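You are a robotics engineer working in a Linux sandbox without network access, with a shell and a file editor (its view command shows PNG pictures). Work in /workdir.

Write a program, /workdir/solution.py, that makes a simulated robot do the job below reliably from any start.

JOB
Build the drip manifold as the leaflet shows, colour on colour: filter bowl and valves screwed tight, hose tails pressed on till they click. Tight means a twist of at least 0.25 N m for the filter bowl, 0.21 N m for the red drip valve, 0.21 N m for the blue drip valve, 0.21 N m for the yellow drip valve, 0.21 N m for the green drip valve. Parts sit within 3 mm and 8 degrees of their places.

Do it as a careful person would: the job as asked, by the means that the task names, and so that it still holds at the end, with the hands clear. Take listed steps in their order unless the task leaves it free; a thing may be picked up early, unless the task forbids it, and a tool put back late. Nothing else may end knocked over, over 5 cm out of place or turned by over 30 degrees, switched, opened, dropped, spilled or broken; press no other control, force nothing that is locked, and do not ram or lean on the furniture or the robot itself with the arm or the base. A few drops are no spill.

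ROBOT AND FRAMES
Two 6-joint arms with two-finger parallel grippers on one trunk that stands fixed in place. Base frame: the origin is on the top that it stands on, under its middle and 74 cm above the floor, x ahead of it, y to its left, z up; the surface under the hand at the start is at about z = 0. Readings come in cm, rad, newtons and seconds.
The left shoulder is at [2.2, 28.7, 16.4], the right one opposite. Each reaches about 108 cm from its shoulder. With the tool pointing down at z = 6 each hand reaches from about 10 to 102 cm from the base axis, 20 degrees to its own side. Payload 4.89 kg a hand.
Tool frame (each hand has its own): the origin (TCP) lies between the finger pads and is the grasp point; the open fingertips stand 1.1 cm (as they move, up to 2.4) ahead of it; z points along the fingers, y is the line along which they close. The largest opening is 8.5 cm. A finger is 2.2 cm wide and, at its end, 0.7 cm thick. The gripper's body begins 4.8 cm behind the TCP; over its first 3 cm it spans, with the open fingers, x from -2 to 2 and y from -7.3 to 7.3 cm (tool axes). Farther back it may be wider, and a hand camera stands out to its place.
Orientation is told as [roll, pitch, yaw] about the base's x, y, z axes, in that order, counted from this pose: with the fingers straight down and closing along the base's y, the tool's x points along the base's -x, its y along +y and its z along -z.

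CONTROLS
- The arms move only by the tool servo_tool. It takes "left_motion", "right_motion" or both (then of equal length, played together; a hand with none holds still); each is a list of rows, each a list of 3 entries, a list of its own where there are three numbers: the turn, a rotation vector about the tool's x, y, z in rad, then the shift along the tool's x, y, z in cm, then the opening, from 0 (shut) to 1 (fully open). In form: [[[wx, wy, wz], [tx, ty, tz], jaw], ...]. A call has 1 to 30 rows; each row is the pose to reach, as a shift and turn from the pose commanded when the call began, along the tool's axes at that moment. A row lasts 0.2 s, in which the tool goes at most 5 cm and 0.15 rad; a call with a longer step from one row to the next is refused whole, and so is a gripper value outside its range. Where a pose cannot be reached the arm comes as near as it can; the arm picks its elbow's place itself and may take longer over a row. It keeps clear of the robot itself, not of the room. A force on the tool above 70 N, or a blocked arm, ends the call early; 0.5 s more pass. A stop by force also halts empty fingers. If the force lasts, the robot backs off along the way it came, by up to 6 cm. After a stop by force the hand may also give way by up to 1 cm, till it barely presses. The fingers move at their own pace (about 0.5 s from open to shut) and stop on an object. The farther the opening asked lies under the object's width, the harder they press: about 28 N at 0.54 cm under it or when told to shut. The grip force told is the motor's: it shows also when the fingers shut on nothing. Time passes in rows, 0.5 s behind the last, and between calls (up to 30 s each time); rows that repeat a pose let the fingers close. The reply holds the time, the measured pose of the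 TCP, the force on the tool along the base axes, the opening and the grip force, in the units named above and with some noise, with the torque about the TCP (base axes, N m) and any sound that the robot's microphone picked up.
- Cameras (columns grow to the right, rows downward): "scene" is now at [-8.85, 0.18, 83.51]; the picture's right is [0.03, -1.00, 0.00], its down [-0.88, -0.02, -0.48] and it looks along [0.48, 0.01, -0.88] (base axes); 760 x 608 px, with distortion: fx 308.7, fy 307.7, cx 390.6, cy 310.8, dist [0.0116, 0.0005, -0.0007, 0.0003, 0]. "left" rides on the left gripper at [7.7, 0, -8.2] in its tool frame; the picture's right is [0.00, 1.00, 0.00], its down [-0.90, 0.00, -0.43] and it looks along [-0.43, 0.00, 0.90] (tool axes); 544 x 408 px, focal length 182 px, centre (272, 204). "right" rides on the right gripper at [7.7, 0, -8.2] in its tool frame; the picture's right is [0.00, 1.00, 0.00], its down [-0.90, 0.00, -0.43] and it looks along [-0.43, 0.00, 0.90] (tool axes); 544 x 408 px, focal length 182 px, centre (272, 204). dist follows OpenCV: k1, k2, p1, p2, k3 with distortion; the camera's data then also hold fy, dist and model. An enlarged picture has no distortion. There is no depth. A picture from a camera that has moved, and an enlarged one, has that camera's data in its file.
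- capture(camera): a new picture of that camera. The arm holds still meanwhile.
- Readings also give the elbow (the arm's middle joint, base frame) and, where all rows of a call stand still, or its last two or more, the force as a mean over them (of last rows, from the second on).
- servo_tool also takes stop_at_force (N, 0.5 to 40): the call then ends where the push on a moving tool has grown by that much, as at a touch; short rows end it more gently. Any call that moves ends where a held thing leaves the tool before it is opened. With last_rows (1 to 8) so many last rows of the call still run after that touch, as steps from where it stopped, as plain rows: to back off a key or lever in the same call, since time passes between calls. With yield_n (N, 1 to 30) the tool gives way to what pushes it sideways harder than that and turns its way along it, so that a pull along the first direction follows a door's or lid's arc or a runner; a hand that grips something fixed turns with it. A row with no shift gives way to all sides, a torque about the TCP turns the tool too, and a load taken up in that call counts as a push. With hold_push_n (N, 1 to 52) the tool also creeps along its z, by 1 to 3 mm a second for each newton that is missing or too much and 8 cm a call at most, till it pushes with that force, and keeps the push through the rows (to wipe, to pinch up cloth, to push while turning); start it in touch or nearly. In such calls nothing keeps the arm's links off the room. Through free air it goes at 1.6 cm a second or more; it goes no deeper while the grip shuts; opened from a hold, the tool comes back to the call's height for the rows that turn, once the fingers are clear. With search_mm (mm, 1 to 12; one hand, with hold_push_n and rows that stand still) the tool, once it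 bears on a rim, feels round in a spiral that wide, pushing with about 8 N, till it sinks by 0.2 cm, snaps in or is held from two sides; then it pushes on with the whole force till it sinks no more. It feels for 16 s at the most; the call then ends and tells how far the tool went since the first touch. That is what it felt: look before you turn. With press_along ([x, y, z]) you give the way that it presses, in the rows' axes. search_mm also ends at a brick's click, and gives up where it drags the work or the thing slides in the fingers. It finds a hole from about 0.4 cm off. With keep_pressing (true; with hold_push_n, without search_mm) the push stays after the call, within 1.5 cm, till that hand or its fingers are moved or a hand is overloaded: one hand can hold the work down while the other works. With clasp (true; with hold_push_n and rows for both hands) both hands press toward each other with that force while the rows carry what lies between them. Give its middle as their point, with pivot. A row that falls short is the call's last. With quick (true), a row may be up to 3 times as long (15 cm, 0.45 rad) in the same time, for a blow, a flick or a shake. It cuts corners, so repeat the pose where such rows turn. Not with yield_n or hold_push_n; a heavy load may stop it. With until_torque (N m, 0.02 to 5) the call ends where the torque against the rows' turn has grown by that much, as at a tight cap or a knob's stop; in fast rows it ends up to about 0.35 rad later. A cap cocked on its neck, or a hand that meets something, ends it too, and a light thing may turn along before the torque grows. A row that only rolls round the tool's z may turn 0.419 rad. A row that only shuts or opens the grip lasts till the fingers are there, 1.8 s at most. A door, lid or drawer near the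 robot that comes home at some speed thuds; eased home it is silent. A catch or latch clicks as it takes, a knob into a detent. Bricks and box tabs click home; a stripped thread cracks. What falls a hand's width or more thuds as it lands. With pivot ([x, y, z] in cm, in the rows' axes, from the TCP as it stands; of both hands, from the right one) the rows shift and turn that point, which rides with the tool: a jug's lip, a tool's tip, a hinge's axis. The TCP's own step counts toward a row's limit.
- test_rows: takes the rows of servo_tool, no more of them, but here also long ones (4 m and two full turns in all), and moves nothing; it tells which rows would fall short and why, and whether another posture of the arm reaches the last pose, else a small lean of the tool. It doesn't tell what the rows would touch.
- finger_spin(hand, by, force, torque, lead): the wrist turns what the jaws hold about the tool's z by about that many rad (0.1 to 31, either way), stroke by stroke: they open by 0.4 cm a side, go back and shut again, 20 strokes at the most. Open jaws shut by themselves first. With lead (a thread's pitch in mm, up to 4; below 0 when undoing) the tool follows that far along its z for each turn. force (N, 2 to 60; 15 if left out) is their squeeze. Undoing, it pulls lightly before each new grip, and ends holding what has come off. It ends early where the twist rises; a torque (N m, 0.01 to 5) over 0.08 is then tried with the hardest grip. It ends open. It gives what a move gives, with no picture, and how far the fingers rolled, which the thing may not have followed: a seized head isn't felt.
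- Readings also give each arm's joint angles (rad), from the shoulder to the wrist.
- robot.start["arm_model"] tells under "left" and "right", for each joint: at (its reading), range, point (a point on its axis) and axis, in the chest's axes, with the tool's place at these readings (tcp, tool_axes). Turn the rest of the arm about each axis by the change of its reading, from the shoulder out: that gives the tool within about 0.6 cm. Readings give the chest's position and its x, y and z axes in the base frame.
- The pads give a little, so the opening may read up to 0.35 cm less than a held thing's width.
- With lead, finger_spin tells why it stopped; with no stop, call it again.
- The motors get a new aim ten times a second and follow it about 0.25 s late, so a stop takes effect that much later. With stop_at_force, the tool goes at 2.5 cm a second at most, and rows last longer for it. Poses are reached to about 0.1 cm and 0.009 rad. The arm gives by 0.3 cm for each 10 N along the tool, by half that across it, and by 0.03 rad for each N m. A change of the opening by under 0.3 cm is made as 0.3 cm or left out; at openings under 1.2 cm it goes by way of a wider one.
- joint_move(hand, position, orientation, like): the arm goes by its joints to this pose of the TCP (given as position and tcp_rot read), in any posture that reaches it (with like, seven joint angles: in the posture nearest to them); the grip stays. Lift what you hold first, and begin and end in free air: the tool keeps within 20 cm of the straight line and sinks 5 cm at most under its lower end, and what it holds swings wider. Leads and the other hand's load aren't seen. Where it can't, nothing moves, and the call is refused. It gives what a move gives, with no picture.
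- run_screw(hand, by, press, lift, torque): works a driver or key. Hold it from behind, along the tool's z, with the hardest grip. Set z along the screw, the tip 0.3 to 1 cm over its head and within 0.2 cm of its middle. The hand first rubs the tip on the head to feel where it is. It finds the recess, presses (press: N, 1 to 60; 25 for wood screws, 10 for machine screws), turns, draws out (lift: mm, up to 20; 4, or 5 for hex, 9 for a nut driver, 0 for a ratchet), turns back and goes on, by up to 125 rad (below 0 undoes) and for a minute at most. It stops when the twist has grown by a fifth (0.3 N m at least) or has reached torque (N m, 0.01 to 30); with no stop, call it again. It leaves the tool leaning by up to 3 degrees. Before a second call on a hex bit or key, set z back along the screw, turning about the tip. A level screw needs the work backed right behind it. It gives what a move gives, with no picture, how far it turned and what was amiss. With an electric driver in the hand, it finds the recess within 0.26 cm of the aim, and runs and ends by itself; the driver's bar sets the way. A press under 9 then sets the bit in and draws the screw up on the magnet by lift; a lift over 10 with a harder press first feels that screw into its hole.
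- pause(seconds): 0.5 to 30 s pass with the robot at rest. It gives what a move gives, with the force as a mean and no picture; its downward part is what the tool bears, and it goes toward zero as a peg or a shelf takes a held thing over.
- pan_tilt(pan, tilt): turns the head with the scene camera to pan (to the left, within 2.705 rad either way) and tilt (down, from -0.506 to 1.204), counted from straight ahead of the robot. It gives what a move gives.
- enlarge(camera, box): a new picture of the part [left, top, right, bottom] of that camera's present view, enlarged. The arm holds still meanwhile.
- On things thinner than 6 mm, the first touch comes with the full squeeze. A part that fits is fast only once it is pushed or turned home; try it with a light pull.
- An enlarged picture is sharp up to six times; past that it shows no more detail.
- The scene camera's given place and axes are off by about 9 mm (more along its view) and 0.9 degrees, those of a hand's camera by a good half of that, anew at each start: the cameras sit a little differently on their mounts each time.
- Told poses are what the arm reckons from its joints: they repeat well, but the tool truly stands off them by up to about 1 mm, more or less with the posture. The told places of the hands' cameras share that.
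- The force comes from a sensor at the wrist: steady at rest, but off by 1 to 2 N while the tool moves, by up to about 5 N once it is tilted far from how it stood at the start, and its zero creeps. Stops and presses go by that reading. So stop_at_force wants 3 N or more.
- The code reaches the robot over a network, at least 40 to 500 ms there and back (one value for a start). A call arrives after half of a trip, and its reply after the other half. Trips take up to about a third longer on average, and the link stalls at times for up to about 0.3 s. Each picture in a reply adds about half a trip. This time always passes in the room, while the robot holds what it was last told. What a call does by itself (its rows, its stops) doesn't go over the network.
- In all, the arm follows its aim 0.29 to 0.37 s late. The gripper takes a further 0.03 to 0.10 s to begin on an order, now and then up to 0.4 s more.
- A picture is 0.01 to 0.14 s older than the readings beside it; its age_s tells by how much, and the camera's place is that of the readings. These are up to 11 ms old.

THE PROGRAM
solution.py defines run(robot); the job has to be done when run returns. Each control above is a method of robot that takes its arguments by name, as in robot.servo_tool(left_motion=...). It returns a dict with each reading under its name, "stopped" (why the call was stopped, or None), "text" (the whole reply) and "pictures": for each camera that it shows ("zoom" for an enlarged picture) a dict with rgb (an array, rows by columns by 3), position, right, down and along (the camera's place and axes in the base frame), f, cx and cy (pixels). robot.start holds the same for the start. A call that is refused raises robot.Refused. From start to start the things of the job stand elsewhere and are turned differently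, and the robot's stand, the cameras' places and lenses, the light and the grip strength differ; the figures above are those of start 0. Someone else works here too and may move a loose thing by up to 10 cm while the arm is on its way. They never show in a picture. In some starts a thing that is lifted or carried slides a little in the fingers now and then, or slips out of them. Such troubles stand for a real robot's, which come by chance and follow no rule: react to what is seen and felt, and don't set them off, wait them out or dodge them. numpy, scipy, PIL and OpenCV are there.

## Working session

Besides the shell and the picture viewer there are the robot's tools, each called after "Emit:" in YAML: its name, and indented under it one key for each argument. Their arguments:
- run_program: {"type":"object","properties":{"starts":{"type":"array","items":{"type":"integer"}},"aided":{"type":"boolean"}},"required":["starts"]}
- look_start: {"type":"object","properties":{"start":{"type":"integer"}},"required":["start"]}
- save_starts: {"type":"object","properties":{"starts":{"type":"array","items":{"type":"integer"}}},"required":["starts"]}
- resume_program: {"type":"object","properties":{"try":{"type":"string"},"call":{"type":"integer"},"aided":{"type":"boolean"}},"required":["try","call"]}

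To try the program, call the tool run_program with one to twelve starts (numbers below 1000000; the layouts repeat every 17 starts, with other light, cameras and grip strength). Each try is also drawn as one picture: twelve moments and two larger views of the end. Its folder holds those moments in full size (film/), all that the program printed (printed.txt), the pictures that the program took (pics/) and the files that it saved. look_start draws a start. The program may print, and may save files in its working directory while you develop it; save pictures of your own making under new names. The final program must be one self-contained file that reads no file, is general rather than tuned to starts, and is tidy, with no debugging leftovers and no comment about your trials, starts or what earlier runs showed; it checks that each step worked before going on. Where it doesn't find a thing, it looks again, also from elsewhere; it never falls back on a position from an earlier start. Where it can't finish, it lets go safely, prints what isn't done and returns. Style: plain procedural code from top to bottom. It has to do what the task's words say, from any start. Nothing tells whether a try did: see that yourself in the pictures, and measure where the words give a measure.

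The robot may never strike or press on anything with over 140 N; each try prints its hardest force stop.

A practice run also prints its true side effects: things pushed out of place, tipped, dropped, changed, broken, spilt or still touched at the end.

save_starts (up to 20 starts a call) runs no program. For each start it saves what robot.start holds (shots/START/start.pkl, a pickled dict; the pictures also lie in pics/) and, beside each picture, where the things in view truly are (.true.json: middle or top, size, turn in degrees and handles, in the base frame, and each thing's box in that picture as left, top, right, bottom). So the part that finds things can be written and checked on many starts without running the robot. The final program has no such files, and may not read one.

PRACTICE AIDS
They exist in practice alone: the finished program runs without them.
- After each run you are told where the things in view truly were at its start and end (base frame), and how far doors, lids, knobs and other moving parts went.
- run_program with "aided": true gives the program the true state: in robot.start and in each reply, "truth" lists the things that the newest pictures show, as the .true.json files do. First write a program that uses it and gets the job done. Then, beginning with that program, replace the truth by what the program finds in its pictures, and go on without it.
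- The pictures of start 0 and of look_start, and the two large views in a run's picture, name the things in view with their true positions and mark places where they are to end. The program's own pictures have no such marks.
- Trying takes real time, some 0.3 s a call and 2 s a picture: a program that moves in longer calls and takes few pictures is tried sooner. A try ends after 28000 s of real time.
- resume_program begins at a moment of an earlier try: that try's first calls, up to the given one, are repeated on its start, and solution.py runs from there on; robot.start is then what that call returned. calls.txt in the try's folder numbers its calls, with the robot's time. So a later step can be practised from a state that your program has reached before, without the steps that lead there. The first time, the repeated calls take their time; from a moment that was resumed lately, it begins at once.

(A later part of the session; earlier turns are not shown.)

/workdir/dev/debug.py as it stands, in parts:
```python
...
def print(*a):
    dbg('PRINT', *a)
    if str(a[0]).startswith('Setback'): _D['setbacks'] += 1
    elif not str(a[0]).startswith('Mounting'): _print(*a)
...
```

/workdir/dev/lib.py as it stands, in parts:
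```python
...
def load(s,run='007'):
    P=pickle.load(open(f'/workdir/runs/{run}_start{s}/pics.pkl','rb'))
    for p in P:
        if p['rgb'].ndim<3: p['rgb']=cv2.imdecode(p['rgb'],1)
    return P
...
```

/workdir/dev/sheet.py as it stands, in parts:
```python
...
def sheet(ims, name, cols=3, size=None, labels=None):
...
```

```bash
cd /workdir && grep -v '^\[[0-9. ]*\]   \.' runs/010_start14/log.txt | cut -c1-230 | head -70
```

```text
[52 69.4] CALIBRATE fix [-0.5  -0.61  0.45 -0.01  0.12  0.14] support 0.94 cpu 1.1
[64 92.9] CALIBRATE fix [ 0.82 -0.14  0.13 -0.95  0.08 -0.09] support 0.94 cpu 1.2
[64 92.9] TAKE_STOCK wsc0.81 ose0.93 bbo0.93 owa0.87 owa0.85 owa0.83 owa0.78 gva0.82 yva0.90 bva0.86 rva0.91 gta0.88 yta0.93 bta0.92 rta0.90 cpu 3.6
[64 92.9] GET_BEARINGS resume at 64 cpu 8.4
[64 92.9] PRINT Mounting the white screen.
[72 111.4] TAKE_STOCK wsc0.78 ose0.86 bbo0.93 owa0.85 owa0.84 owa0.83 owa0.78 gva0.82 yva0.90 bva0.86 rva0.91 gta0.88 yta0.93 bta0.92 rta0.90 cpu 0.1
[72 111.4] LOCATE white screen mid [49.33 39.69  3.87] tilt 0.0 like 0.78 ERR [ 0.03 -0.01  0.17] ttilt 0 cpu 0.5
[73 111.4] PLAN_GRASP slant 0 w 2.76 cost 0.0 at [49.33 39.69  6.13] lean [ 0. -0.  0.] twist 0.02 cpu 0.1
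[85 128.5] PICK inhand [-0.06 -0.    5.  ] [ 0.  0. -1.] cpu 0.2
[89 133.2] CHECK_BOARD [32.33 11.85  0.  ] yaw 0.69 TRUE [32.3, 12.0, 4.0] -90.0 support 0.92 cpu 0.1
[90 133.2] CHECK_GRIP white screen mid [36.87 18.68 15.33] tilt 0.3 like 0.82 ERR [-0.03 -0.12  0.03] ttilt 0 inhand [-0.06  0.01  5.11] [ 0.01 -0.   -1.  ] best 0.82 cpu 0.0
[98 145.5] CHECK_BOARD [32.34 11.83  0.  ] yaw 0.69 TRUE [32.3, 12.0, 4.0] -90.0 support 0.84 cpu 0.1
[99 145.5] HEIGHT_ON_PLACE white screen mid [36.87 18.48  9.01] tilt 0.0 like -1.00 ERR [-0.03 -0.12  0.01] ttilt 0 z 6.21 exp 6.2 best 0.82 cpu 0.1
[99 145.5] MOUNT resume at 99 cpu 1.0
[99 145.5] PRINT Mounting the orange seal.
[105 154.4] TAKE_STOCK ose0.79 bbo0.93 owa0.74 owa0.84 owa0.83 owa0.78 gva0.82 yva0.90 bva0.86 rva0.91 gta0.88 yta0.93 bta0.92 rta0.90 cpu 0.0
[105 154.4] LOCATE orange seal mid [44.8  33.44  1.98] tilt 0.0 like 0.79 ERR [-0.   -0.06  0.08] ttilt 0 cpu 0.4
[106 154.4] PLAN_GRASP slant 0 w 5.58 cost 0.6 at [44.8  33.44  3.39] lean [ 0. -0.  0.] twist -0.11 cpu 0.1
[115 168.7] PRINT Setback: it slipped out of the fingers
[130 186.4] TAKE_STOCK bbo0.93 owa0.91 owa0.94 owa0.76 owa0.79 gva0.82 yva0.90 bva0.86 rva0.91 gta0.88 yta0.93 bta0.92 rta0.90 ose0.87 cpu 0.2
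[136 193.4] TAKE_STOCK bbo0.93 owa0.78 owa0.94 owa0.76 owa0.79 gva0.82 yva0.90 bva0.86 rva0.91 gta0.88 yta0.93 bta0.92 rta0.90 ose0.80 cpu 0.0
[136 193.4] LOCATE orange seal mid [44.82 33.52  1.99] tilt 0.0 like 0.80 ERR [ 0.02 -0.08  0.09] ttilt 0 cpu 0.8
[137 193.4] PLAN_GRASP slant 0 w 5.58 cost 0.6 at [44.82 33.52  3.4 ] lean [ 0. -0.  0.] twist 0.41 cpu 0.1
[146 207.8] PRINT Setback: it slipped out of the fingers
[161 225.4] TAKE_STOCK bbo0.93 owa0.91 owa0.94 owa0.82 owa0.81 gva0.82 yva0.90 bva0.86 rva0.91 gta0.88 yta0.93 bta0.92 rta0.90 ose0.90 cpu 0.2
[167 232.2] TAKE_STOCK bbo0.93 owa0.74 owa0.94 owa0.82 owa0.81 gva0.82 yva0.90 bva0.86 rva0.91 gta0.88 yta0.93 bta0.92 rta0.90 ose0.80 cpu 0.1
[167 232.2] LOCATE orange seal mid [44.77 33.5   1.96] tilt 0.0 like 0.80 ERR [-0.03 -0.    0.06] ttilt 0 cpu 0.8
[168 232.2] PLAN_GRASP slant 0 w 5.58 cost 0.7 at [44.77 33.5   3.37] lean [0. 0. 0.] twist -0.63 cpu 0.1
[177 246.5] PRINT Setback: it slipped out of the fingers
[192 264.0] TAKE_STOCK bbo0.93 owa0.90 owa0.94 owa0.85 owa0.79 gva0.82 yva0.90 bva0.86 rva0.91 gta0.88 yta0.93 bta0.92 rta0.90 ose0.91 cpu 0.2
[198 270.8] TAKE_STOCK bbo0.93 owa0.77 owa0.94 owa0.85 owa0.79 gva0.82 yva0.90 bva0.86 rva0.91 gta0.88 yta0.93 bta0.92 rta0.90 ose0.79 cpu 0.1
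[198 270.8] LOCATE orange seal mid [44.84 33.56  1.99] tilt 0.0 like 0.79 ERR [ 0.04 -0.04  0.09] ttilt 0 cpu 0.9
[199 270.8] PLAN_GRASP slant 0 w 5.58 cost 0.7 at [44.84 33.56  3.4 ] lean [ 0. -0.  0.] twist 0.94 cpu 0.1
[208 286.1] PRINT Setback: it slipped out of the fingers
[223 304.7] TAKE_STOCK bbo0.93 owa0.91 owa0.93 owa0.86 owa0.79 gva0.82 yva0.90 bva0.86 rva0.91 gta0.88 yta0.93 bta0.92 rta0.90 ose0.89 cpu 0.2
[229 311.5] TAKE_STOCK bbo0.93 owa0.73 owa0.93 owa0.86 owa0.79 gva0.82 yva0.90 bva0.86 rva0.91 gta0.88 yta0.93 bta0.92 rta0.90 ose0.78 cpu 0.1
[229 311.5] LOCATE orange seal mid [44.86 33.52  1.96] tilt 0.0 like 0.78 ERR [-0.04 -0.08  0.06] ttilt 0 cpu 0.9
[230 311.5] PLAN_GRASP slant 0 w 5.58 cost 0.7 at [44.86 33.52  3.37] lean [ 0. -0.  0.] twist -1.16 cpu 0.1
[239 327.0] PRINT Setback: it slipped out of the fingers
[254 345.4] TAKE_STOCK bbo0.93 owa0.90 owa0.92 owa0.79 owa0.82 gva0.82 yva0.90 bva0.86 rva0.91 gta0.88 yta0.93 bta0.92 rta0.90 ose0.87 cpu 0.2
[260 352.4] TAKE_STOCK bbo0.93 owa0.76 owa0.92 owa0.79 owa0.82 gva0.82 yva0.90 bva0.86 rva0.91 gta0.88 yta0.93 bta0.92 rta0.90 ose0.77 cpu 0.0
[260 352.4] LOCATE orange seal mid [44.82 33.51  2.03] tilt 0.0 like 0.77 ERR [0.02 0.01 0.13] ttilt 0 cpu 0.8
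[261 352.4] PLAN_GRASP slant 0 w 5.58 cost 0.7 at [44.82 33.51  3.44] lean [ 0. -0.  0.] twist 1.46 cpu 0.1
[270 368.6] PRINT Setback: it slipped out of the fingers
[285 387.9] TAKE_STOCK bbo0.93 owa0.91 owa0.92 owa0.78 owa0.78 gva0.82 yva0.90 bva0.86 rva0.91 gta0.88 yta0.93 bta0.92 rta0.90 ose0.92 cpu 0.2
[291 394.8] TAKE_STOCK bbo0.93 owa0.76 owa0.92 owa0.78 owa0.78 gva0.82 yva0.90 bva0.86 rva0.91 gta0.88 yta0.93 bta0.92 rta0.90 ose0.83 cpu 0.0
[291 394.8] LOCATE orange seal mid [45.06 33.45  1.98] tilt 0.0 like 0.83 ERR [ 0.06 -0.05  0.08] ttilt 0 cpu 0.8
[292 394.8] PLAN_GRASP slant 0 w 5.58 cost 2.6 at [45.06 33.45  3.39] lean [ 0. -0.  0.] twist -0.11 cpu 0.1
[304 412.2] PRINT Setback: it slipped out of the fingers
[309 420.1] PRINT Not done: orange seal, black bowl, orange washer, orange washer, orange washer, orange washer, green valve, yellow valve, blue valve, red valve, green tail, yellow tail, blue tail, red tail.
```

```bash
cd /workdir && grep -E '^\[(10[6-9]|11[0-8]) ' runs/010_start14/log.txt | cut -c1-250;  grep -E 'Setback|PLAN_GR' runs/010_start2/log.txt | cut -c1-200;  grep -E 'Setback|PLAN_GR' runs/010_start0/log.txt | cut -c1-200; grep -n -i "seal" dev/e5.py | head
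```

```text
[106 154.4]   .test reachable<cheapest_reachable<plan_grasp every row is in reach
[106 154.4] PLAN_GRASP slant 0 w 5.58 cost 0.6 at [44.8  33.44  3.39] lean [ 0. -0.  0.] twist -0.11 cpu 0.1
[107 157.1]   . travel<pick<fetch l [44.79, 33.46, 12.35] [-0.004, 0.0, 0.002] F [-0.1, 0.6, 0.0] Tz -0.01 g 6.84 0.1 j6 -0.127
[108 158.2]   . pick<fetch l [44.8, 33.48, 12.36] [-0.004, 0.0, 0.002] F [-0.1, 0.4, 0.0] Tz -0.02 g 6.84 0.1 j6 -0.129
[109 158.2]   .pic 27 look_at<pick<fetch
[110 159.3]   . move<pick<fetch l [44.83, 33.47, 10.39] [-0.004, 0.0, 0.002] F [0.5, 0.1, 0.0] Tz 0.0 g 6.84 0.0 j6 -0.129
[111 162.5]   . move<pick<fetch l [44.77, 33.47, 4.37] [0.005, 0.002, 0.002] F [0.4, 0.2, 0.0] Tz 0.01 g 6.84 0.1 j6 -0.122
[112 163.6]   . settle<pick<fetch l [44.77, 33.47, 4.38] [0.005, 0.002, 0.002] F [0.2, 0.3, 0.0] Tz 0.01 g 6.84 0.1 j6 -0.122
[113 165.6]   . move<pick<fetch l [44.79, 33.46, 3.38] [0.005, 0.002, -0.007] F [0.2, -0.2, -0.2] Tz 0.02 g 6.84 0.1 j6 -0.131
[114 167.4]   . set_gap<pick<fetch l [44.79, 33.47, 3.41] [0.0, 0.0, -0.007] F [-0.7, -0.1, 2.9] Tz 0.03 g 5.6 38.9 j6 -0.136
[115 168.7]   . move<pick<fetch l [44.75, 33.46, 5.96] [0.002, -0.002, -0.007] F [-0.2, -0.3, -0.5] Tz -0.01 g 0.0 24.8 j6 -0.134 stopped in row 4 (left hand): the held thing left the tool; the commanded pose is now the measured one
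[115 168.7] PRINT Setback: it slipped out of the fingers
[116 170.3]   . back_off l [44.77, 33.46, 5.97] [0.002, -0.002, -0.007] F [-0.3, -0.1, -0.7] Tz -0.01 g 0.0 24.0 j6 -0.134
[117 171.4]   . set_gap<let_go<back_off l [44.77, 33.46, 5.96] [0.002, -0.002, -0.007] F [-0.3, -0.1, -0.5] Tz -0.02 g 1.01 0.1 j6 -0.134
[118 172.8]   . move<let_go<back_off l [44.69, 33.45, 10.85] [0.002, -0.003, -0.007] F [0.1, 0.3, -0.7] Tz 0.0 g 1.01 0.1 j6 -0.134
[73 119.2] PLAN_GRASP slant 0 w 2.76 cost 0.0 at [49.08 34.02  5.91] lean [0. 0. 0.] twist -0.11 cpu 0.1
[109 163.5] PLAN_GRASP slant 0 w 5.58 cost 0.6 at [44.89 23.55  3.25] lean [0. 0. 0.] twist -0.12 cpu 0.1
[121 180.2] PRINT Setback: it slipped out of the fingers
[143 203.6] PLAN_GRASP slant 0 w 5.58 cost 0.7 at [44.59 22.27  3.15] lean [ 0.29 -0.06  0.  ] twist 0.66 cpu 0.1
[153 218.7] PRINT Setback: the fingers missed it
[163 229.4] PLAN_GRASP slant 0 w 5.58 cost 1.3 at [44.66 22.93  3.1 ] lean [ 0.28 -0.02  0.  ] twist 1.27 cpu 0.1
[173 245.3] PRINT Setback: it slipped out of the fingers
[195 269.7] PLAN_GRASP slant -0.17 w 5.58 cost 1.4 at [44.67 23.26  3.22] lean [ 0.08 -0.01  0.  ] twist -1.49 cpu 0.1
[206 287.4] PRINT Setback: it slipped out of the fingers
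[228 312.8] PLAN_GRASP slant 0 w 5.58 cost 2.5 at [44.68 23.02  3.16] lean [ 0.25 -0.03  0.  ] twist -0.07 cpu 0.1
[241 331.1] PRINT Setback: the fingers missed it
[251 341.7] PLAN_GRASP slant 0 w 5.58 cost 2.6 at [45.11 23.59  3.15] lean [0.26 0.   0.  ] twist 0.56 cpu 0.1
[263 359.2] PRINT Setback: the fingers missed it
[273 370.1] PLAN_GRASP slant 0 w 5.58 cost 1.0 at [45.21 24.86  3.25] lean [0.17 0.06 0.  ] twist -0.75 cpu 0.1
[284 387.1] PRINT Setback: it slipped out of the fingers
[73 120.6] PLAN_GRASP slant 0 w 2.76 cost 0.0 at [42.72 37.3   5.92] lean [0. 0. 0.] twist 0.04 cpu 0.1
[107 172.5] PLAN_GRASP slant 0 w 5.58 cost 0.6 at [44.86 23.52  3.21] lean [0. 0. 0.] twist -0.12 cpu 0.1
[119 191.5] PRINT Setback: it slipped out of the fingers
[141 218.5] PLAN_GRASP slant 0 w 5.58 cost 0.6 at [44.86 23.54  3.22] lean [ 0. -0.  0.] twist 0.41 cpu 0.1
[150 233.9] PRINT Setback: it slipped out of the fingers
[172 260.8] PLAN_GRASP slant 0 w 5.58 cost 0.7 at [44.82 23.6   3.21] lean [0. 0. 0.] twist -0.64 cpu 0.1
[181 276.6] PRINT Setback: it slipped out of the fingers
[203 303.9] PLAN_GRASP slant 0 w 5.58 cost 0.7 at [44.8  23.57  3.23] lean [ 0. -0.  0.] twist 0.93 cpu 0.1
[215 323.4] PRINT Setback: stopped in row 4 (left hand): the held thing left the tool; the commanded pose is now the measured one
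[237 350.8] PLAN_GRASP slant 0 w 5.58 cost 0.7 at [45.07 23.31  3.31] lean [0. 0. 0.] twist -1.16 cpu 0.1
[249 371.0] PRINT Setback: it slipped out of the fingers
[271 399.1] PLAN_GRASP slant 0 w 5.58 cost 0.7 at [45.03 23.43  3.23] lean [ 0. -0.  0.] twist 1.46 cpu 0.1
[280 415.8] PRINT Setback: it slipped out of the fingers
[302 443.5] PLAN_GRASP slant 0 w 5.58 cost 2.6 at [45.12 23.49  3.21] lean [0. 0. 0.] twist -0.12 cpu 0.1
[313 461.1] PRINT Setback: it slipped out of the fingers
53:            z=pick(robot,'left',c('filter seal')[:2],1.6,5.6,0); put(robot,'left',H,z-1.7+7.65,z-1.7+6.2,0); grip(robot,'left',6.5); move(robot,'left',[*H,21]); truth(robot,'filter seal')
```

View /workdir/runs/010_start2/film.png

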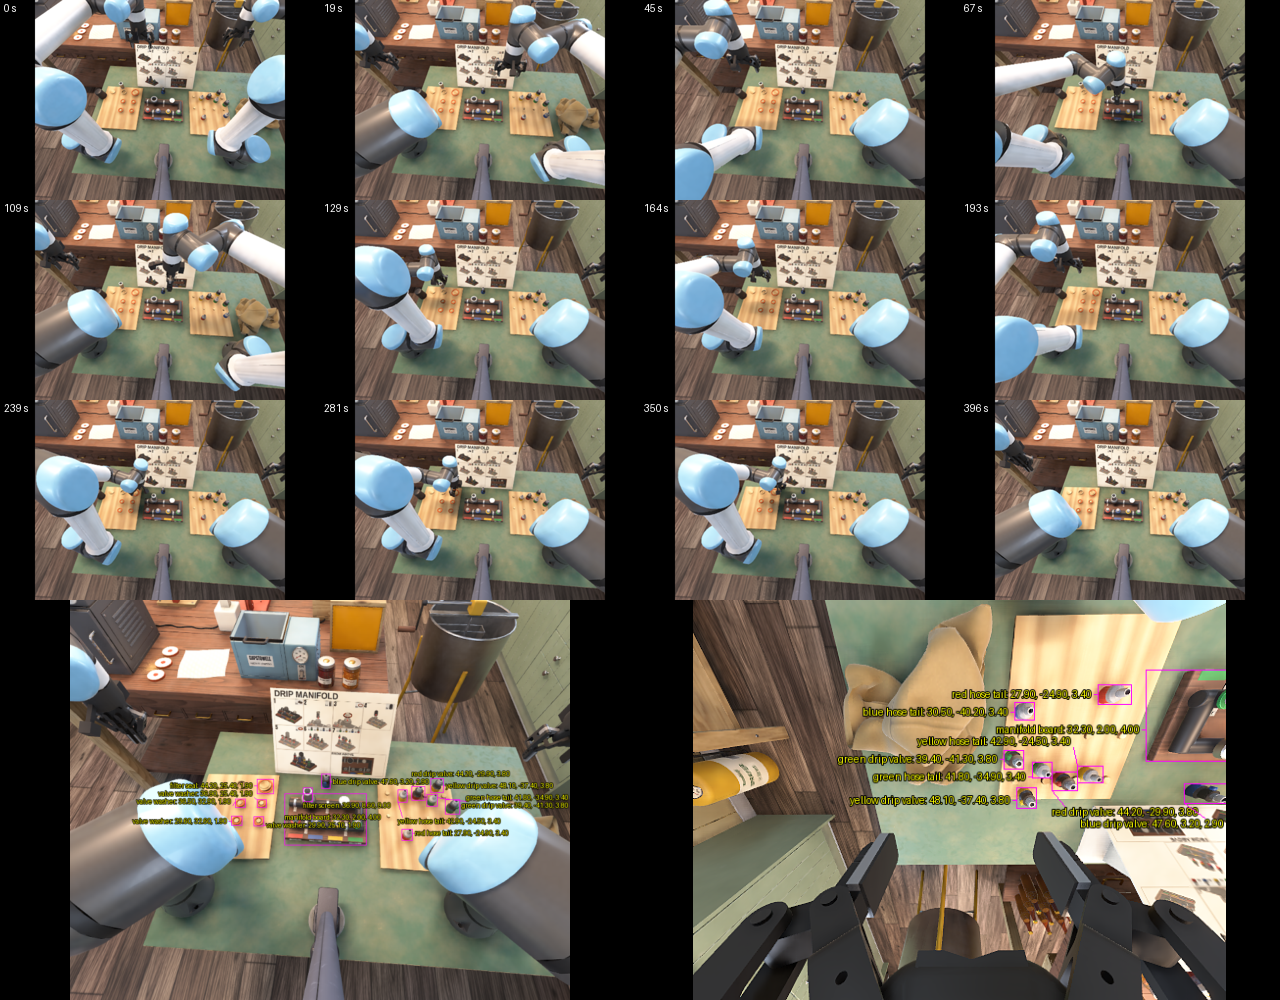

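```bash
cd /workdir && cat dev/sheet.py; cat > dev/v.py <<'EOF'
# usage: v.py run start idx idx ... -> pics/a.png
from lib import *
run,s=sys.argv[1:3]; P=load(s,run); idx=[int(i) for i in sys.argv[3:]]
n=len(idx); cols=1 if n==1 else 2 if n<=4 else 3
sheet([P[i]['rgb'] for i in idx],'a',cols,(1200//cols,900//cols) if n>1 else (800,600),[f"{i} {P[i]['tag'][:30]}" for i in idx])
EOF
python3 dev/v.py 010 14 25 26 27 28; grep -E '^\[(10[7-9]|11[0-9]|12[01]) ' runs/010_start2/log.txt | cut -c1-250; grep -E '^\[(10[7-9]|11[0-9]) ' runs/010_start0/log.txt | cut -c1-250
```

```text
import numpy as np, cv2
def sheet(ims, name, cols=3, size=None, labels=None):
    out=[]
    size = size or ims[0].shape[1::-1]
    for i,im in enumerate(ims):
        im=np.ascontiguousarray(im)
        if im.ndim==2: im=cv2.cvtColor(im,cv2.COLOR_GRAY2RGB)
        im=cv2.resize(im,tuple(size),interpolation=cv2.INTER_AREA)
        cv2.putText(im,str(labels[i] if labels else i),(5,18),0,0.55,(255,0,255),2)
        out.append(im)
    while len(out)%cols: out.append(out[0]*0)
    g=np.vstack([np.hstack(out[i:i+cols]) for i in range(0,len(out),cols)])
    cv2.imwrite('/workdir/pics/'+name+'.png',g[...,::-1])
[107 163.5]   . view_from<locate<fetch l [46.85, 31.54, 12.94] [0.002, 0.0, 0.001] F [-0.2, -0.9, -0.5] Tz 0.0 g 8.53 0.1 j6 -0.07
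[108 163.5]   .pic 26 view_from<locate<fetch
[108 163.5] TAKE_STOCK ose0.89 bbo0.89 owa0.93 owa0.96 owa0.96 owa0.89 gva0.86 yva0.82 bva0.88 rva0.73 gta0.83 yta0.76 bta0.61 rta0.60 cpu 0.0
[108 163.5] LOCATE orange seal mid [44.89 23.55  1.84] tilt 0.0 like 0.89 ERR [ 0.09  0.05 -0.06] ttilt 0 cpu 0.4
[109 163.5]   .test reachable<cheapest_reachable<plan_grasp every row is in reach
[109 163.5] PLAN_GRASP slant 0 w 5.58 cost 0.6 at [44.89 23.55  3.25] lean [0. 0. 0.] twist -0.12 cpu 0.1
[110 166.0]   . travel<pick<fetch l [44.87, 23.5, 12.3] [0.003, 0.0, -0.26] F [0.2, 0.2, -0.7] Tz -0.01 g 6.84 0.2 j6 -0.131
[111 167.1]   . pick<fetch l [44.87, 23.52, 12.28] [0.002, 0.0, -0.258] F [0.5, 0.3, -0.8] Tz 0.0 g 6.84 0.1 j6 -0.131
[112 167.1]   .pic 27 look_at<pick<fetch
[113 168.1]   . move<pick<fetch l [44.91, 23.49, 10.24] [0.002, 0.002, -0.258] F [-0.4, -0.1, 0.4] Tz 0.01 g 6.84 0.0 j6 -0.131
[114 171.2]   . move<pick<fetch l [44.88, 23.6, 4.28] [0.002, 0.002, -0.267] F [-0.4, 0.2, 0.3] Tz 0.01 g 6.84 0.0 j6 -0.141
[115 172.3]   . settle<pick<fetch l [44.88, 23.6, 4.29] [0.002, 0.002, -0.267] F [-0.6, 0.3, 0.2] Tz 0.01 g 6.84 0.0 j6 -0.141
[116 173.2]   . move<settle<pick l [44.88, 23.5, 4.16] [-0.007, -0.002, -0.267] F [0.2, 0.1, 0.0] Tz 0.0 g 6.84 0.0 j6 -0.143
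[117 174.3]   . settle<pick<fetch l [44.89, 23.5, 4.16] [-0.007, -0.002, -0.267] F [0.0, 0.0, 0.1] Tz 0.0 g 6.84 0.2 j6 -0.143
[118 175.2]   . move<settle<pick l [44.88, 23.47, 4.28] [0.002, 0.0, -0.26] F [0.2, -0.1, -0.4] Tz 0.01 g 6.84 0.1 j6 -0.129
[119 177.1]   . move<pick<fetch l [44.87, 23.57, 3.21] [0.002, 0.002, -0.258] F [-0.4, 0.1, 0.2] Tz 0.01 g 6.84 0.1 j6 -0.133
[120 178.8]   . set_gap<pick<fetch l [44.87, 23.57, 3.21] [0.002, 0.002, -0.258] F [-0.7, 0.4, 0.0] Tz 0.01 g 5.51 35.4 j6 -0.133
[121 180.2]   . move<pick<fetch l [44.87, 23.59, 6.26] [0.0, -0.004, -0.258] F [-0.2, 0.0, -0.5] Tz 0.0 g 0.0 29.1 j6 -0.131 stopped in row 4 (left hand): the held thing left the tool; the commanded pose is now the measured one
[121 180.2] PRINT Setback: it slipped out of the fingers
[107 172.5]   .test reachable<cheapest_reachable<plan_grasp every row is in reach
[107 172.5] PLAN_GRASP slant 0 w 5.58 cost 0.6 at [44.86 23.52  3.21] lean [0. 0. 0.] twist -0.12 cpu 0.1
[108 175.7]   . travel<pick<fetch l [44.84, 23.54, 12.3] [-0.002, 0.0, -0.269] F [0.5, 0.2, -0.1] Tz 0.01 g 6.84 0.0 j6 -0.143
[109 176.9]   . pick<fetch l [44.84, 23.54, 12.29] [-0.002, 0.0, -0.271] F [0.6, 0.3, -0.1] Tz 0.0 g 6.84 0.1 j6 -0.145
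[110 176.9]   .pic 27 look_at<pick<fetch
[111 178.5]   . move<pick<fetch l [44.84, 23.55, 10.12] [-0.002, 0.0, -0.262] F [0.4, 0.4, 0.2] Tz 0.0 g 6.84 0.0 j6 -0.136
[112 181.7]   . move<pick<fetch l [44.87, 23.56, 4.25] [-0.002, 0.0, -0.262] F [0.1, -0.1, 0.8] Tz 0.01 g 6.84 0.0 j6 -0.136
[113 182.9]   . settle<pick<fetch l [44.88, 23.56, 4.26] [-0.002, 0.0, -0.262] F [0.4, 0.1, 0.8] Tz 0.01 g 6.84 0.1 j6 -0.136
[114 184.0]   . move<settle<pick l [44.87, 23.43, 4.26] [0.007, 0.002, -0.253] F [0.8, 0.3, 0.8] Tz 0.0 g 6.84 0.1 j6 -0.119
[115 185.3]   . settle<pick<fetch l [44.86, 23.43, 4.25] [0.007, 0.002, -0.253] F [0.7, 0.3, 0.8] Tz 0.0 g 6.84 0.2 j6 -0.12
[116 186.3]   . move<settle<pick l [44.87, 23.55, 4.15] [-0.002, 0.0, -0.262] F [0.7, 0.2, 0.1] Tz 0.02 g 6.84 0.0 j6 -0.136
[117 188.1]   . move<pick<fetch l [44.86, 23.53, 3.2] [-0.002, 0.0, -0.262] F [0.6, 0.5, 0.2] Tz 0.02 g 6.84 0.1 j6 -0.136
[118 190.1]   . set_gap<pick<fetch l [44.86, 23.53, 3.2] [-0.002, 0.0, -0.262] F [0.6, 0.7, 0.1] Tz 0.01 g 5.53 27.4 j6 -0.136
[119 191.5]   . move<pick<fetch l [44.86, 23.54, 6.21] [-0.002, -0.004, -0.262] F [0.4, 0.3, 0.1] Tz -0.02 g 0.0 22.4 j6 -0.136 stopped in row 4 (left hand): the held thing left the tool; the commanded pose is now the measured one
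[119 191.5] PRINT Setback: it slipped out of the fingers
```

View /workdir/pics/a.png

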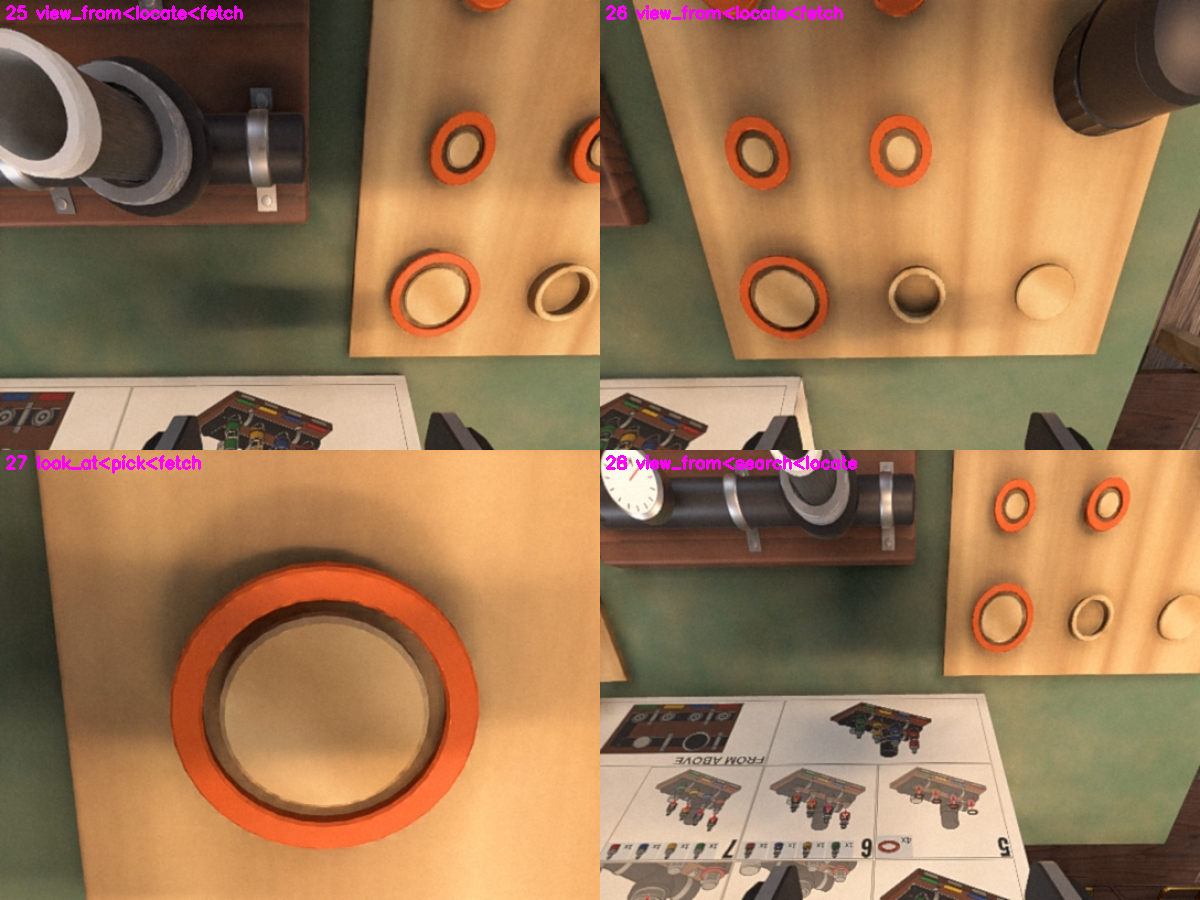

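```bash
cd /workdir && ls runs | head -20; grep -n -i "seal" dev/e[1-6].py | cut -c1-260; cat dev/base.py | sed -n 1,65p | cut -c1-220; sed -n 1,22p dev/e5.py | cut -c1-220
```

```text
002_start0
003_start0
004_start0
004_start15
005_start0
006_start0
006_start9
007_start18
007_start19
007_start21
007_start22
007_start23
007_start25
007_start26
007_start27
007_start29
007_start30
007_start32
007_start33
008_start0
dev/e2.py:20:        orbit(h,'seal',T['filter seal']['centre'],3.5,[(0,0.0),(1.2,1.0)],18)
dev/e3.py:28:        # seal
dev/e3.py:30:        move(robot,h,X+[0,0,15],DOWN,6.6/8.5); fine(robot,h,X+[0,0,tip(5.6)-0.2],DOWN); brief(h,tag='at seal')
dev/e3.py:33:        move(robot,h,X+[0,0,15],DOWN); shot(robot,h,[212,185,332,275],'inhand'); tr('filter seal'); brief(h)
dev/e3.py:34:        fine(robot,h,HEAD+[0,0,9],DOWN); fine(robot,h,HEAD+[0,0,2.5],DOWN); zoom_at(robot,'right',HEAD+[0,0,2],5); shot(robot,h,[212,185,332,275],'inhand'); tr('filter seal')
dev/e3.py:35:        move(robot,h,HEAD+[0,0,0.7],DOWN,step=0.1,stop_at_force=4); brief(h,tag='in'); zoom_at(robot,'right',HEAD+[0,0,2],5); tr('filter seal')
dev/e3.py:36:        grip(robot,h,6.6); move(robot,h,HEAD+[0,0,13],DOWN); zoom_at(robot,'right',HEAD+[0,0,2],5); tr('filter seal')
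dev/e5.py:53:            z=pick(robot,'left',c('filter seal')[:2],1.6,5.6,0); put(robot,'left',H,z-1.7+7.65,z-1.7+6.2,0); grip(robot,'left',6.5); move(robot,'left',[*H,21]); truth(robot,'filter seal')
import numpy as np, pickle, time, cv2
from scipy.spatial.transform import Rotation as Rot
np.set_printoptions(precision=3, suppress=True, linewidth=200)
DOWN = np.diag([-1.0, 1.0, -1.0])
S = {'last': None, 'jaw': {'left': 1.0, 'right': 1.0}, 'pics': []}
def rz(a): return Rot.from_rotvec([0, 0, a]).as_matrix()
def ry(a): return Rot.from_rotvec([0, a, 0]).as_matrix()
def rx(a): return Rot.from_rotvec([a, 0, 0]).as_matrix()
def pose(h, r=None):
    r = r or S['last']
    return np.array(r[h + '_position'], float), Rot.from_euler('xyz', r[h + '_tcp_rot']).as_matrix() @ DOWN
def brief(h, r=None, tag=''):
    r = r or S['last']
    extra = [l for l in r['text'].split('\n') if not l.startswith(('left_', 'right_', 'chest', 'head', 'time_s'))]
    print(tag, 't', r['time_s'], h, r[h + '_position'], r[h + '_tcp_rot'], 'F', r[h + '_force'], 'T', r[h + '_torque'], 'gap', r[h + '_finger_gap'], r[h + '_finger_force'], 'stop', r['stopped'], extra)
T0=time.time(); LIMIT=[420,300]
def servo(robot, h, rows, **kw):
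    LIMIT[1]-=1
    if time.time()-T0>LIMIT[0] or LIMIT[1]<0: raise SystemError('watchdog')
    r = robot.servo_tool(**{h + '_motion': [[list(map(float, w)), list(map(float, t)), float(j)] for w, t, j in rows]}, **kw)
    S['last'] = r
    S['jaw'][h] = rows[-1][2]
    return r
def move(robot, h, p, R=None, jaw=None, step=4.0, ang=0.14, **kw):
    p = np.array(p, float)
    jaw = S['jaw'][h] if jaw is None else jaw
    for _ in range(3):
        p0, R0 = pose(h)
        if R is None: R = R0
        w = Rot.from_matrix(R0.T @ R).as_rotvec(); t = R0.T @ (p - p0)
        n = int(max(1, np.ceil(np.linalg.norm(w) / ang), np.ceil(np.linalg.norm(t) / step)))
        r = servo(robot, h, [(w * k / n, t * k / n, jaw) for k in range(1, min(n, 30) + 1)], **kw)
        if n <= 30 or r['stopped'] or 'out of reach' in r['text']: break
    return r
def grip(robot, h, cm):
    return servo(robot, h, [([0, 0, 0], [0, 0, 0], min(1, cm / 8.5))])
def shot(robot, cam, box=None, tag=''):
    r = robot.capture(camera=cam) if box is None else robot.enlarge(camera=cam, box=[float(b) for b in box])
    pic = dict(r['pictures'][cam if box is None else 'zoom'])
    pic['cam'] = cam; pic['tag'] = tag; pic['box'] = box
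    pic['tool'] = {h: pose(h) for h in ('left', 'right')}
    pic['gap'] = {h: S['last'][h + '_finger_gap'] for h in ('left', 'right')}
    pic['truth'] = r.get('truth')
    S['pics'].append(pic)
    return pic
CAM_P = np.array([7.67, 0, -8.12]); CAM_R = np.array([[0, 1, 0], [-0.9025, 0, -0.4307], [-0.4307, 0, 0.9025]]).T
def look_from(target, dist, yaw, elev):
    """tool pose so that the camera's axis hits the target; elev = angle of view from vertical"""
    R = rz(yaw) @ ry(-(elev - 0.4453)) @ DOWN
    c = np.array(target) - R @ CAM_R[:, 2] * dist
    return c - R @ CAM_P, R
def zoom_at(robot, h, X, half, tag=''):
    p, R = pose(h)
    q = (R @ CAM_R).T @ (np.array(X) - p - R @ CAM_P)
    u, v = 272 + 181.6 * q[0] / q[2], 204 + 181.6 * q[1] / q[2]
    s = max(34, 181.6 * half / q[2])
    u = np.clip(u, s * 4 / 3, 544 - s * 4 / 3); v = np.clip(v, s, 408 - s)
    return shot(robot, h, [u - s * 4 / 3, v - s, u + s * 4 / 3, v + s], tag)
def dump():
    pickle.dump(S['pics'], open('pics.pkl', 'wb'))
def tip(g): return 1.1+5.7*(np.sqrt(1-((g/2-0.5)/5.7)**2)-0.753)
def fine(robot,h,p,R=None,jaw=None):
    move(robot,h,p,R,jaw); S['last']=robot.pause(seconds=0.5); return move(robot,h,p,R,jaw)
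def spot(robot,h,X,yaw,el=1.25,dist=26):
    p,R=look_from(X,dist,yaw,el); move(robot,h,p,R); brief(h,tag='spot')
def truth(robot,name,near=None):
    r=robot.capture(camera='scene'); L=[t for t in r['truth'] if t['name']==name]
    if near is not None: L.sort(key=lambda t:np.linalg.norm(np.array(t['centre'][:2])-near[:2]))
    print('   TRUE',[(t['name'],t['centre'],t['yaw'],t['tilt']) for t in L[:1]]); return L[0] if L else None
def sb(h,tag):
    r=S['last']; extra=[l for l in r['text'].split('\n') if not l.startswith(('left','right','chest','head','time_s'))]
    print(tag,r['time_s'],r[h+'_position'],r[h+'_tcp_rot'],'F',r[h+'_force'],'T',r[h+'_torque'],'g',r[h+'_finger_gap'],r[h+'_finger_force'],r['stopped'],extra,{k:v for k,v in r.items() if 'sound' in k or 'heard' in k})
def pick(robot,h,xy,tipz,w,yaw):
    R=rz(yaw)@DOWN; z=tipz+tip(w)-0.07
    move(robot,h,[*xy,20],R,min(1,(w+1.4)/8.5)); fine(robot,h,[*xy,z+3],R); move(robot,h,[*xy,z],R,stop_at_force=8); grip(robot,h,0); sb(h,'gripped'); move(robot,h,[*xy,21],R)
    return z
def put(robot,h,xy,ztop,zend,yaw):
    R=rz(yaw)@DOWN
    move(robot,h,[*xy,21],R); fine(robot,h,[*xy,ztop+0.6],R); sb(h,'above'); r=move(robot,h,[*xy,zend-0.3],R,stop_at_force=5,step=0.25); sb(h,'down')
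    if pose(h)[0][2]>zend+0.35:
        servo(robot,h,[([0,0,0],[0,0,0],0)]*3,hold_push_n=6,search_mm=4); sb(h,'search')
def screw(robot,h,w,pitch,tmax):
    for k in range(10):
        r=servo(robot,h,[([0,0,np.pi*i/8],[0,0,0],0) for i in range(1,9)],until_torque=0.1,hold_push_n=5); sb(h,'stroke')
        if r['stopped']: break
        j=(w+0.8)/8.5
        servo(robot,h,[([0,0,0],[0,0,0],j)]+[([0,0,-np.pi*i/8],[0,0,0],j) for i in range(1,9)]+[([0,0,-np.pi],[0,0,0],j)],); sb(h,' back'); grip(robot,h,0)
```

```bash
cd /workdir && sed -n 26,50p dev/e3.py | cut -c1-250; grep -n -i -A12 "at seal" runs/004_start0/printed.txt | cut -c1-220 | head -40;  grep -n -i -B3 -A8 "filter seal" runs/008_start*/printed.txt | cut -c1-220 | head -30; grep -n -i -B4 -A1 "TRUE.*washer" runs/008_start*/printed.txt | cut -c1-220 | head -30
```

```text
        move(robot,h,HEAD+[0,0,3.2],DOWN,step=0.15,stop_at_force=5); brief(h,tag='in'); zoom_at(robot,'right',HEAD+[0,0,2],5); tr('filter screen')
        grip(robot,h,4.5); move(robot,h,HEAD+[0,0,11],DOWN); zoom_at(robot,'right',HEAD+[0,0,2],5); tr('filter screen')
        # seal
        X=np.array([44.83,23.53,1.7])
        move(robot,h,X+[0,0,15],DOWN,6.6/8.5); fine(robot,h,X+[0,0,tip(5.6)-0.2],DOWN); brief(h,tag='at seal')
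        for g in (5.8,5.45):
            grip(robot,h,g); brief(h,tag=f'grip {g}')
        move(robot,h,X+[0,0,15],DOWN); shot(robot,h,[212,185,332,275],'inhand'); tr('filter seal'); brief(h)
        fine(robot,h,HEAD+[0,0,9],DOWN); fine(robot,h,HEAD+[0,0,2.5],DOWN); zoom_at(robot,'right',HEAD+[0,0,2],5); shot(robot,h,[212,185,332,275],'inhand'); tr('filter seal')
        move(robot,h,HEAD+[0,0,0.7],DOWN,step=0.1,stop_at_force=4); brief(h,tag='in'); zoom_at(robot,'right',HEAD+[0,0,2],5); tr('filter seal')
        grip(robot,h,6.6); move(robot,h,HEAD+[0,0,13],DOWN); zoom_at(robot,'right',HEAD+[0,0,2],5); tr('filter seal')
        # bowl
        X=np.array([33.63,38.42,0.88])
        move(robot,h,X+[0,0,18],DOWN,7/8.5); fine(robot,h,X+[0,0,5.0],DOWN); grip(robot,h,4.6); brief(h,tag='bowl')
        move(robot,h,X+[0,0,19],DOWN); shot(robot,h,[182,175,362,310],'inhand')
        fine(robot,h,HEAD+[0,0,12],DOWN); fine(robot,h,HEAD+[0,0,5.5],DOWN); zoom_at(robot,'right',HEAD+[0,0,2],5); tr('filter bowl')
        move(robot,h,HEAD+[0,0,3.5],DOWN,step=0.1,stop_at_force=5); brief(h,tag='in'); zoom_at(robot,'right',HEAD+[0,0,2],5); tr('filter bowl')
        for k in range(8):
            S['last']=robot.finger_spin(hand=h,by=3.14,force=20,torque=0.32,lead=2); brief(h,tag='spin'); zoom_at(robot,'right',HEAD+[0,0,2],5); tr('filter bowl')
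            if S['last']['stopped']: break
    finally:
        dump()
def run_b(robot):
    S['last'] = robot.start
    T={t['name']:t for t in robot.start['truth']}
runs/008_start7/printed.txt-6-above 36.6 [36.99, 8.51, 14.18] [-0.002, 0.002, 0.0] F [-0.2, 0.6, 1.3] T [-0.04, -0.04, 0.0] g 0.0 26.1 stopped in row 2 (left hand): the force on the tool passed its limit at 102 N (the re
runs/008_start7/printed.txt-7-down 37.8 [37.07, 8.46, 14.19] [0.0, 0.004, 0.0] F [-0.4, 0.4, 4.3] T [0.01, 0.03, 0.01] g 0.0 25.6 stopped in row 2 (left hand): the force on the tool changed by as much as was asked; the c
runs/008_start7/printed.txt-8-search 54.7 [37.35, 8.12, 14.23] [-0.002, -0.004, 0.0] F [2.2, 0.7, 5.5] T [0.01, -0.1, 0.0] g 0.0 26.0 None ['the left tool went since the first touch: [0.27, -0.32, 0.01]', 'stops so far: 
runs/008_start7/printed.txt:9:   TRUE [('filter seal', [44.9, 23.4, 1.9], -86.0, 0)]
runs/008_start7/printed.txt-10-gripped 67.5 [37.98, 40.95, 5.95] [0.002, 0.0, 0.0] F [0.1, 0.2, 0.5] T [0.02, 0.0, 0.01] g 5.16 35.3 None ['stops so far: 2, the hardest at 102 N'] {}
runs/008_start7/printed.txt-11-above 74.9 [36.92, 8.63, 13.36] [0.0, -0.004, 1.003] F [0.1, -0.4, 0.1] T [0.05, 0.03, 0.0] g 5.16 35.7 None ['stops so far: 2, the hardest at 102 N'] {}
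runs/008_start7/printed.txt-12-down 76.9 [36.92, 8.59, 12.26] [-0.002, 0.005, 1.003] F [-0.1, -0.1, 1.0] T [0.03, -0.02, 0.0] g 5.16 35.6 stopped in row 6 (left hand): the force on the tool changed by as much as was aske
runs/008_start7/printed.txt-13-stroke 79.4 [36.96, 8.67, 12.15] [0.001, 0.0, -2.141] F [-0.7, 3.3, 3.1] T [0.15, -0.21, 0.06] g 5.16 35.5 None ['stops so far: 2, the hardest at 102 N'] {}
runs/008_start7/printed.txt-14- back 82.6 [36.92, 8.55, 12.01] [0.0, 0.002, 1.002] F [-0.1, -0.6, -0.1] T [0.09, 0.01, -0.01] g 5.96 0.0 None ['stops so far: 2, the hardest at 102 N'] {}
runs/008_start7/printed.txt-15-stroke 88.2 [36.97, 8.68, 11.94] [0.004, -0.002, -2.144] F [-0.7, 3.0, 3.4] T [0.18, -0.26, 0.04] g 5.16 35.8 None ['stops so far: 2, the hardest at 102 N'] {}
runs/008_start7/printed.txt-16- back 91.6 [36.9, 8.6, 11.79] [-0.002, 0.002, 1.0] F [-0.3, -0.5, 0.1] T [0.08, -0.04, 0.0] g 5.96 0.0 None ['stops so far: 2, the hardest at 102 N'] {}
runs/008_start7/printed.txt-17-stroke 96.7 [36.95, 8.7, 11.69] [0.001, 0.0, -2.145] F [-0.6, 3.6, 3.2] T [0.01, 0.0, 0.05] g 5.16 35.7 None ['stops so far: 2, the hardest at 102 N'] {}
runs/008_start0/printed.txt-1-gripped 10.2 [29.84, 23.49, 3.95] [0.0, 0.0, -0.007] F [0.1, -0.3, 0.9] T [0.06, -0.03, 0.01] g 3.28 27.7 None [] {}
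runs/008_start0/printed.txt-2-above 18.9 [28.86, -1.34, 10.74] [-0.002, -0.002, -1.569] F [0.5, 0.0, 0.8] T [0.02, 0.04, -0.01] g 3.28 27.9 None [] {}
runs/008_start0/printed.txt-3-down 22.0 [28.92, -1.29, 8.38] [0.0, -0.004, -1.569] F [-0.7, 0.9, 5.1] T [0.03, 0.04, -0.01] g 3.28 27.5 None [] {}
runs/008_start0/printed.txt:4:   TRUE [('valve washer', [28.9, -1.3, 6.4], -179.0, 0)]
runs/008_start0/printed.txt-5-gripped 36.6 [36.82, 23.51, 3.96] [-0.002, 0.003, -0.007] F [0.7, -0.5, 0.5] T [0.09, 0.08, 0.02] g 3.28 27.7 None [] {}
runs/008_start0/printed.txt-6-above 45.5 [28.91, -7.95, 10.68] [0.0, 0.005, -1.571] F [0.4, -0.2, 0.4] T [0.04, 0.04, 0.01] g 3.28 27.8 None [] {}
runs/008_start0/printed.txt-7-down 47.3 [28.93, -7.97, 9.91] [0.0, 0.005, -1.571] F [0.0, 0.0, 0.1] T [0.03, -0.01, 0.01] g 3.28 28.0 stopped in row 6 (left hand): the force on the tool changed by as much as was asked; t
runs/008_start0/printed.txt-8-search 53.3 [28.83, -7.81, 8.45] [0.005, -0.005, -1.581] F [0.2, 0.3, 0.9] T [0.02, 0.06, 0.0] g 3.28 27.3 stopped in row 3 (left hand): it sank and bears again, or is held from two sides; t
runs/008_start0/printed.txt:9:   TRUE [('valve washer', [28.8, -7.8, 6.4], 180.0, 0)]
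runs/008_start0/printed.txt-10-gripped 69.5 [35.66, -33.91, 4.19] [0.002, 0.0, 0.244] F [-0.3, -0.4, 0.5] T [0.05, -0.05, 0.0] g 3.2 27.1 None [] {}
--
runs/008_start2/printed.txt-1-gripped 9.4 [29.81, 23.48, 3.92] [-0.002, 0.0, 0.0] F [0.4, -0.1, 0.3] T [0.02, 0.06, 0.0] g 3.31 35.8 None [] {}
runs/008_start2/printed.txt-2-above 17.6 [28.89, -1.27, 10.71] [-0.003, 0.007, -1.572] F [0.0, -0.2, 0.4] T [0.0, 0.0, 0.01] g 3.31 35.3 None [] {}
runs/008_start2/printed.txt-3-down 20.6 [28.92, -1.37, 8.43] [-0.002, -0.003, -1.573] F [-0.2, -0.3, 0.9] T [0.01, -0.01, 0.0] g 3.31 36.0 stopped in row 11 (left hand): the force on the tool changed by as much as was as
runs/008_start2/printed.txt:4:   TRUE [('valve washer', [28.9, -1.3, 6.4], 180.0, 0)]
runs/008_start2/printed.txt-5-gripped 35.4 [48.1, -37.37, 4.1] [0.002, 0.005, -0.874] F [-0.4, 0.4, 1.0] T [-0.08, -0.07, 0.0] g 3.2 35.7 None [] {}
```

```bash
cd /workdir && grep -n -i -A12 "at seal" runs/00[4-6]*/printed.txt | cut -c1-260 | head -20; python3 - <<'EOF'
import pickle,sys
sys.path.insert(0,'dev')
from sheet import sheet
P=pickle.load(open('runs/003_start0/pics.pkl','rb'))
print([p['tag'] for p in P])
Q=[p for p in P if 'seal' in p['tag'] or 'wash' in p['tag']][:4]
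sheet([p['rgb'] for p in Q],'a',2,(600,450),[p['tag'] for p in Q])
EOF
```

```text
runs/006_start0/printed.txt:25:at seal t 66.0 left [44.82, 23.58, 3.48] [-0.002, 0.002, 0.0] F [0.4, -0.2, 0.0] T [0.03, 0.03, 0.03] gap 6.64 0.2 stop None ["left joints allow a turn about the tool's z of: [3.142, -2.793]"]
runs/006_start0/printed.txt-26-grip 5.8 t 67.2 left [44.9, 23.58, 3.46] [-0.002, 0.002, 0.0] F [0.2, -0.2, 0.3] T [0.02, 0.0, 0.02] gap 5.83 0.1 stop None ["left joints allow a turn about the tool's z of: [3.142, -2.793]"]
runs/006_start0/printed.txt-27-grip 5.45 t 68.3 left [44.9, 23.58, 3.46] [-0.002, 0.002, 0.0] F [0.0, -0.4, 0.5] T [0.03, -0.03, 0.03] gap 5.6 3.4 stop None ["left joints allow a turn about the tool's z of: [3.142, -2.793]"]
runs/006_start0/printed.txt-28-   truth [([32.3, 2.0, 4.0], -90.0, 0, [27.0, 16.0, 7.9]), ([44.6, 23.6, 1.9], -90.0, 0, [5.6, 5.6, 0.4])]
runs/006_start0/printed.txt-29- t 69.9 left [44.65, 23.53, 16.77] [-0.002, -0.004, 0.0] F [0.3, 0.2, -0.4] T [-0.02, 0.01, 0.01] gap 5.44 0.2 stop None ["left joints allow a turn about the tool's z of: [3.142, -2.793]"]
runs/006_start0/printed.txt-30-   truth [([32.3, 2.0, 4.0], -90.0, 0, [27.0, 16.0, 7.9]), ([44.6, 23.6, 1.9], -90.0, 0, [5.6, 5.6, 0.4])]
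runs/006_start0/printed.txt-31-in t 83.0 left [36.9, 8.62, 8.35] [-0.002, 0.005, 0.0] F [0.2, 0.1, 0.1] T [0.0, -0.02, 0.0] gap 5.44 0.2 stop None ["left joints allow a turn about the tool's z of: [3.491, -2.443]"]
runs/006_start0/printed.txt-32-   truth [([32.3, 2.0, 4.0], -90.0, 0, [27.0, 16.0, 7.9]), ([44.6, 23.6, 1.9], -90.0, 0, [5.6, 5.6, 0.4])]
runs/006_start0/printed.txt-33-   truth [([32.3, 2.0, 4.0], -90.0, 0, [27.0, 16.0, 7.9]), ([44.6, 23.6, 1.9], -90.0, 0, [5.6, 5.6, 0.4])]
runs/006_start0/printed.txt-34-bowl t 94.5 left [33.65, 38.43, 5.93] [-0.005, 0.0, 0.0] F [-0.4, -0.2, 2.5] T [0.01, 0.06, 0.02] gap 5.08 18.3 stop None ["left joints allow a turn about the tool's z of: [2.618, -3.316]"]
runs/006_start0/printed.txt-35-   truth [([32.3, 2.0, 4.0], -90.0, 0, [27.0, 16.0, 7.9]), ([36.8, 8.6, 11.6], -16.0, 0, [5.5, 5.5, 6.8])]
runs/006_start0/printed.txt-36-in t 108.3 left [36.87, 8.66, 12.21] [0.0, 0.002, 0.002] F [0.9, 1.0, 0.4] T [-0.19, 0.0, 0.03] gap 5.08 18.7 stop stopped in row 11 (left hand): the force on the tool changed by as much as was asked; the commanded pose now lies 
runs/006_start0/printed.txt-37-   truth [([32.2, 2.0, 4.0], -90.0, 0, [27.0, 16.0, 7.9]), ([36.8, 8.6, 10.6], -16.0, 0, [5.5, 5.5, 6.8])]
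['cal', 'cal', 'cal', 'cal', 'cal', 'cal', 'cal', 'cal', 'cal', 'cal', 'valve', 'tail', 'valve', '', 'tail', '', '', '', '', 'cal', 'cal', 'cal', 'cal', 'cal', 'cal', 'cal', 'cal', 'cal', 'cal', '', '']Traceback (most recent call last):
  File "<stdin>", line 7, in <module>
  File "/workdir/dev/sheet.py", line 12, in sheet
    g=np.vstack([np.hstack(out[i:i+cols]) for i in range(0,len(out),cols)])
    return _nx.concatenate(arrs, 0, dtype=dtype, casting=casting)
           ~~~~~~~~~~~~~~~^^^^^^^^^^^^^^^^^^^^^^^^^^^^^^^^^^^^^^^
ValueError: need at least one array to concatenate
```

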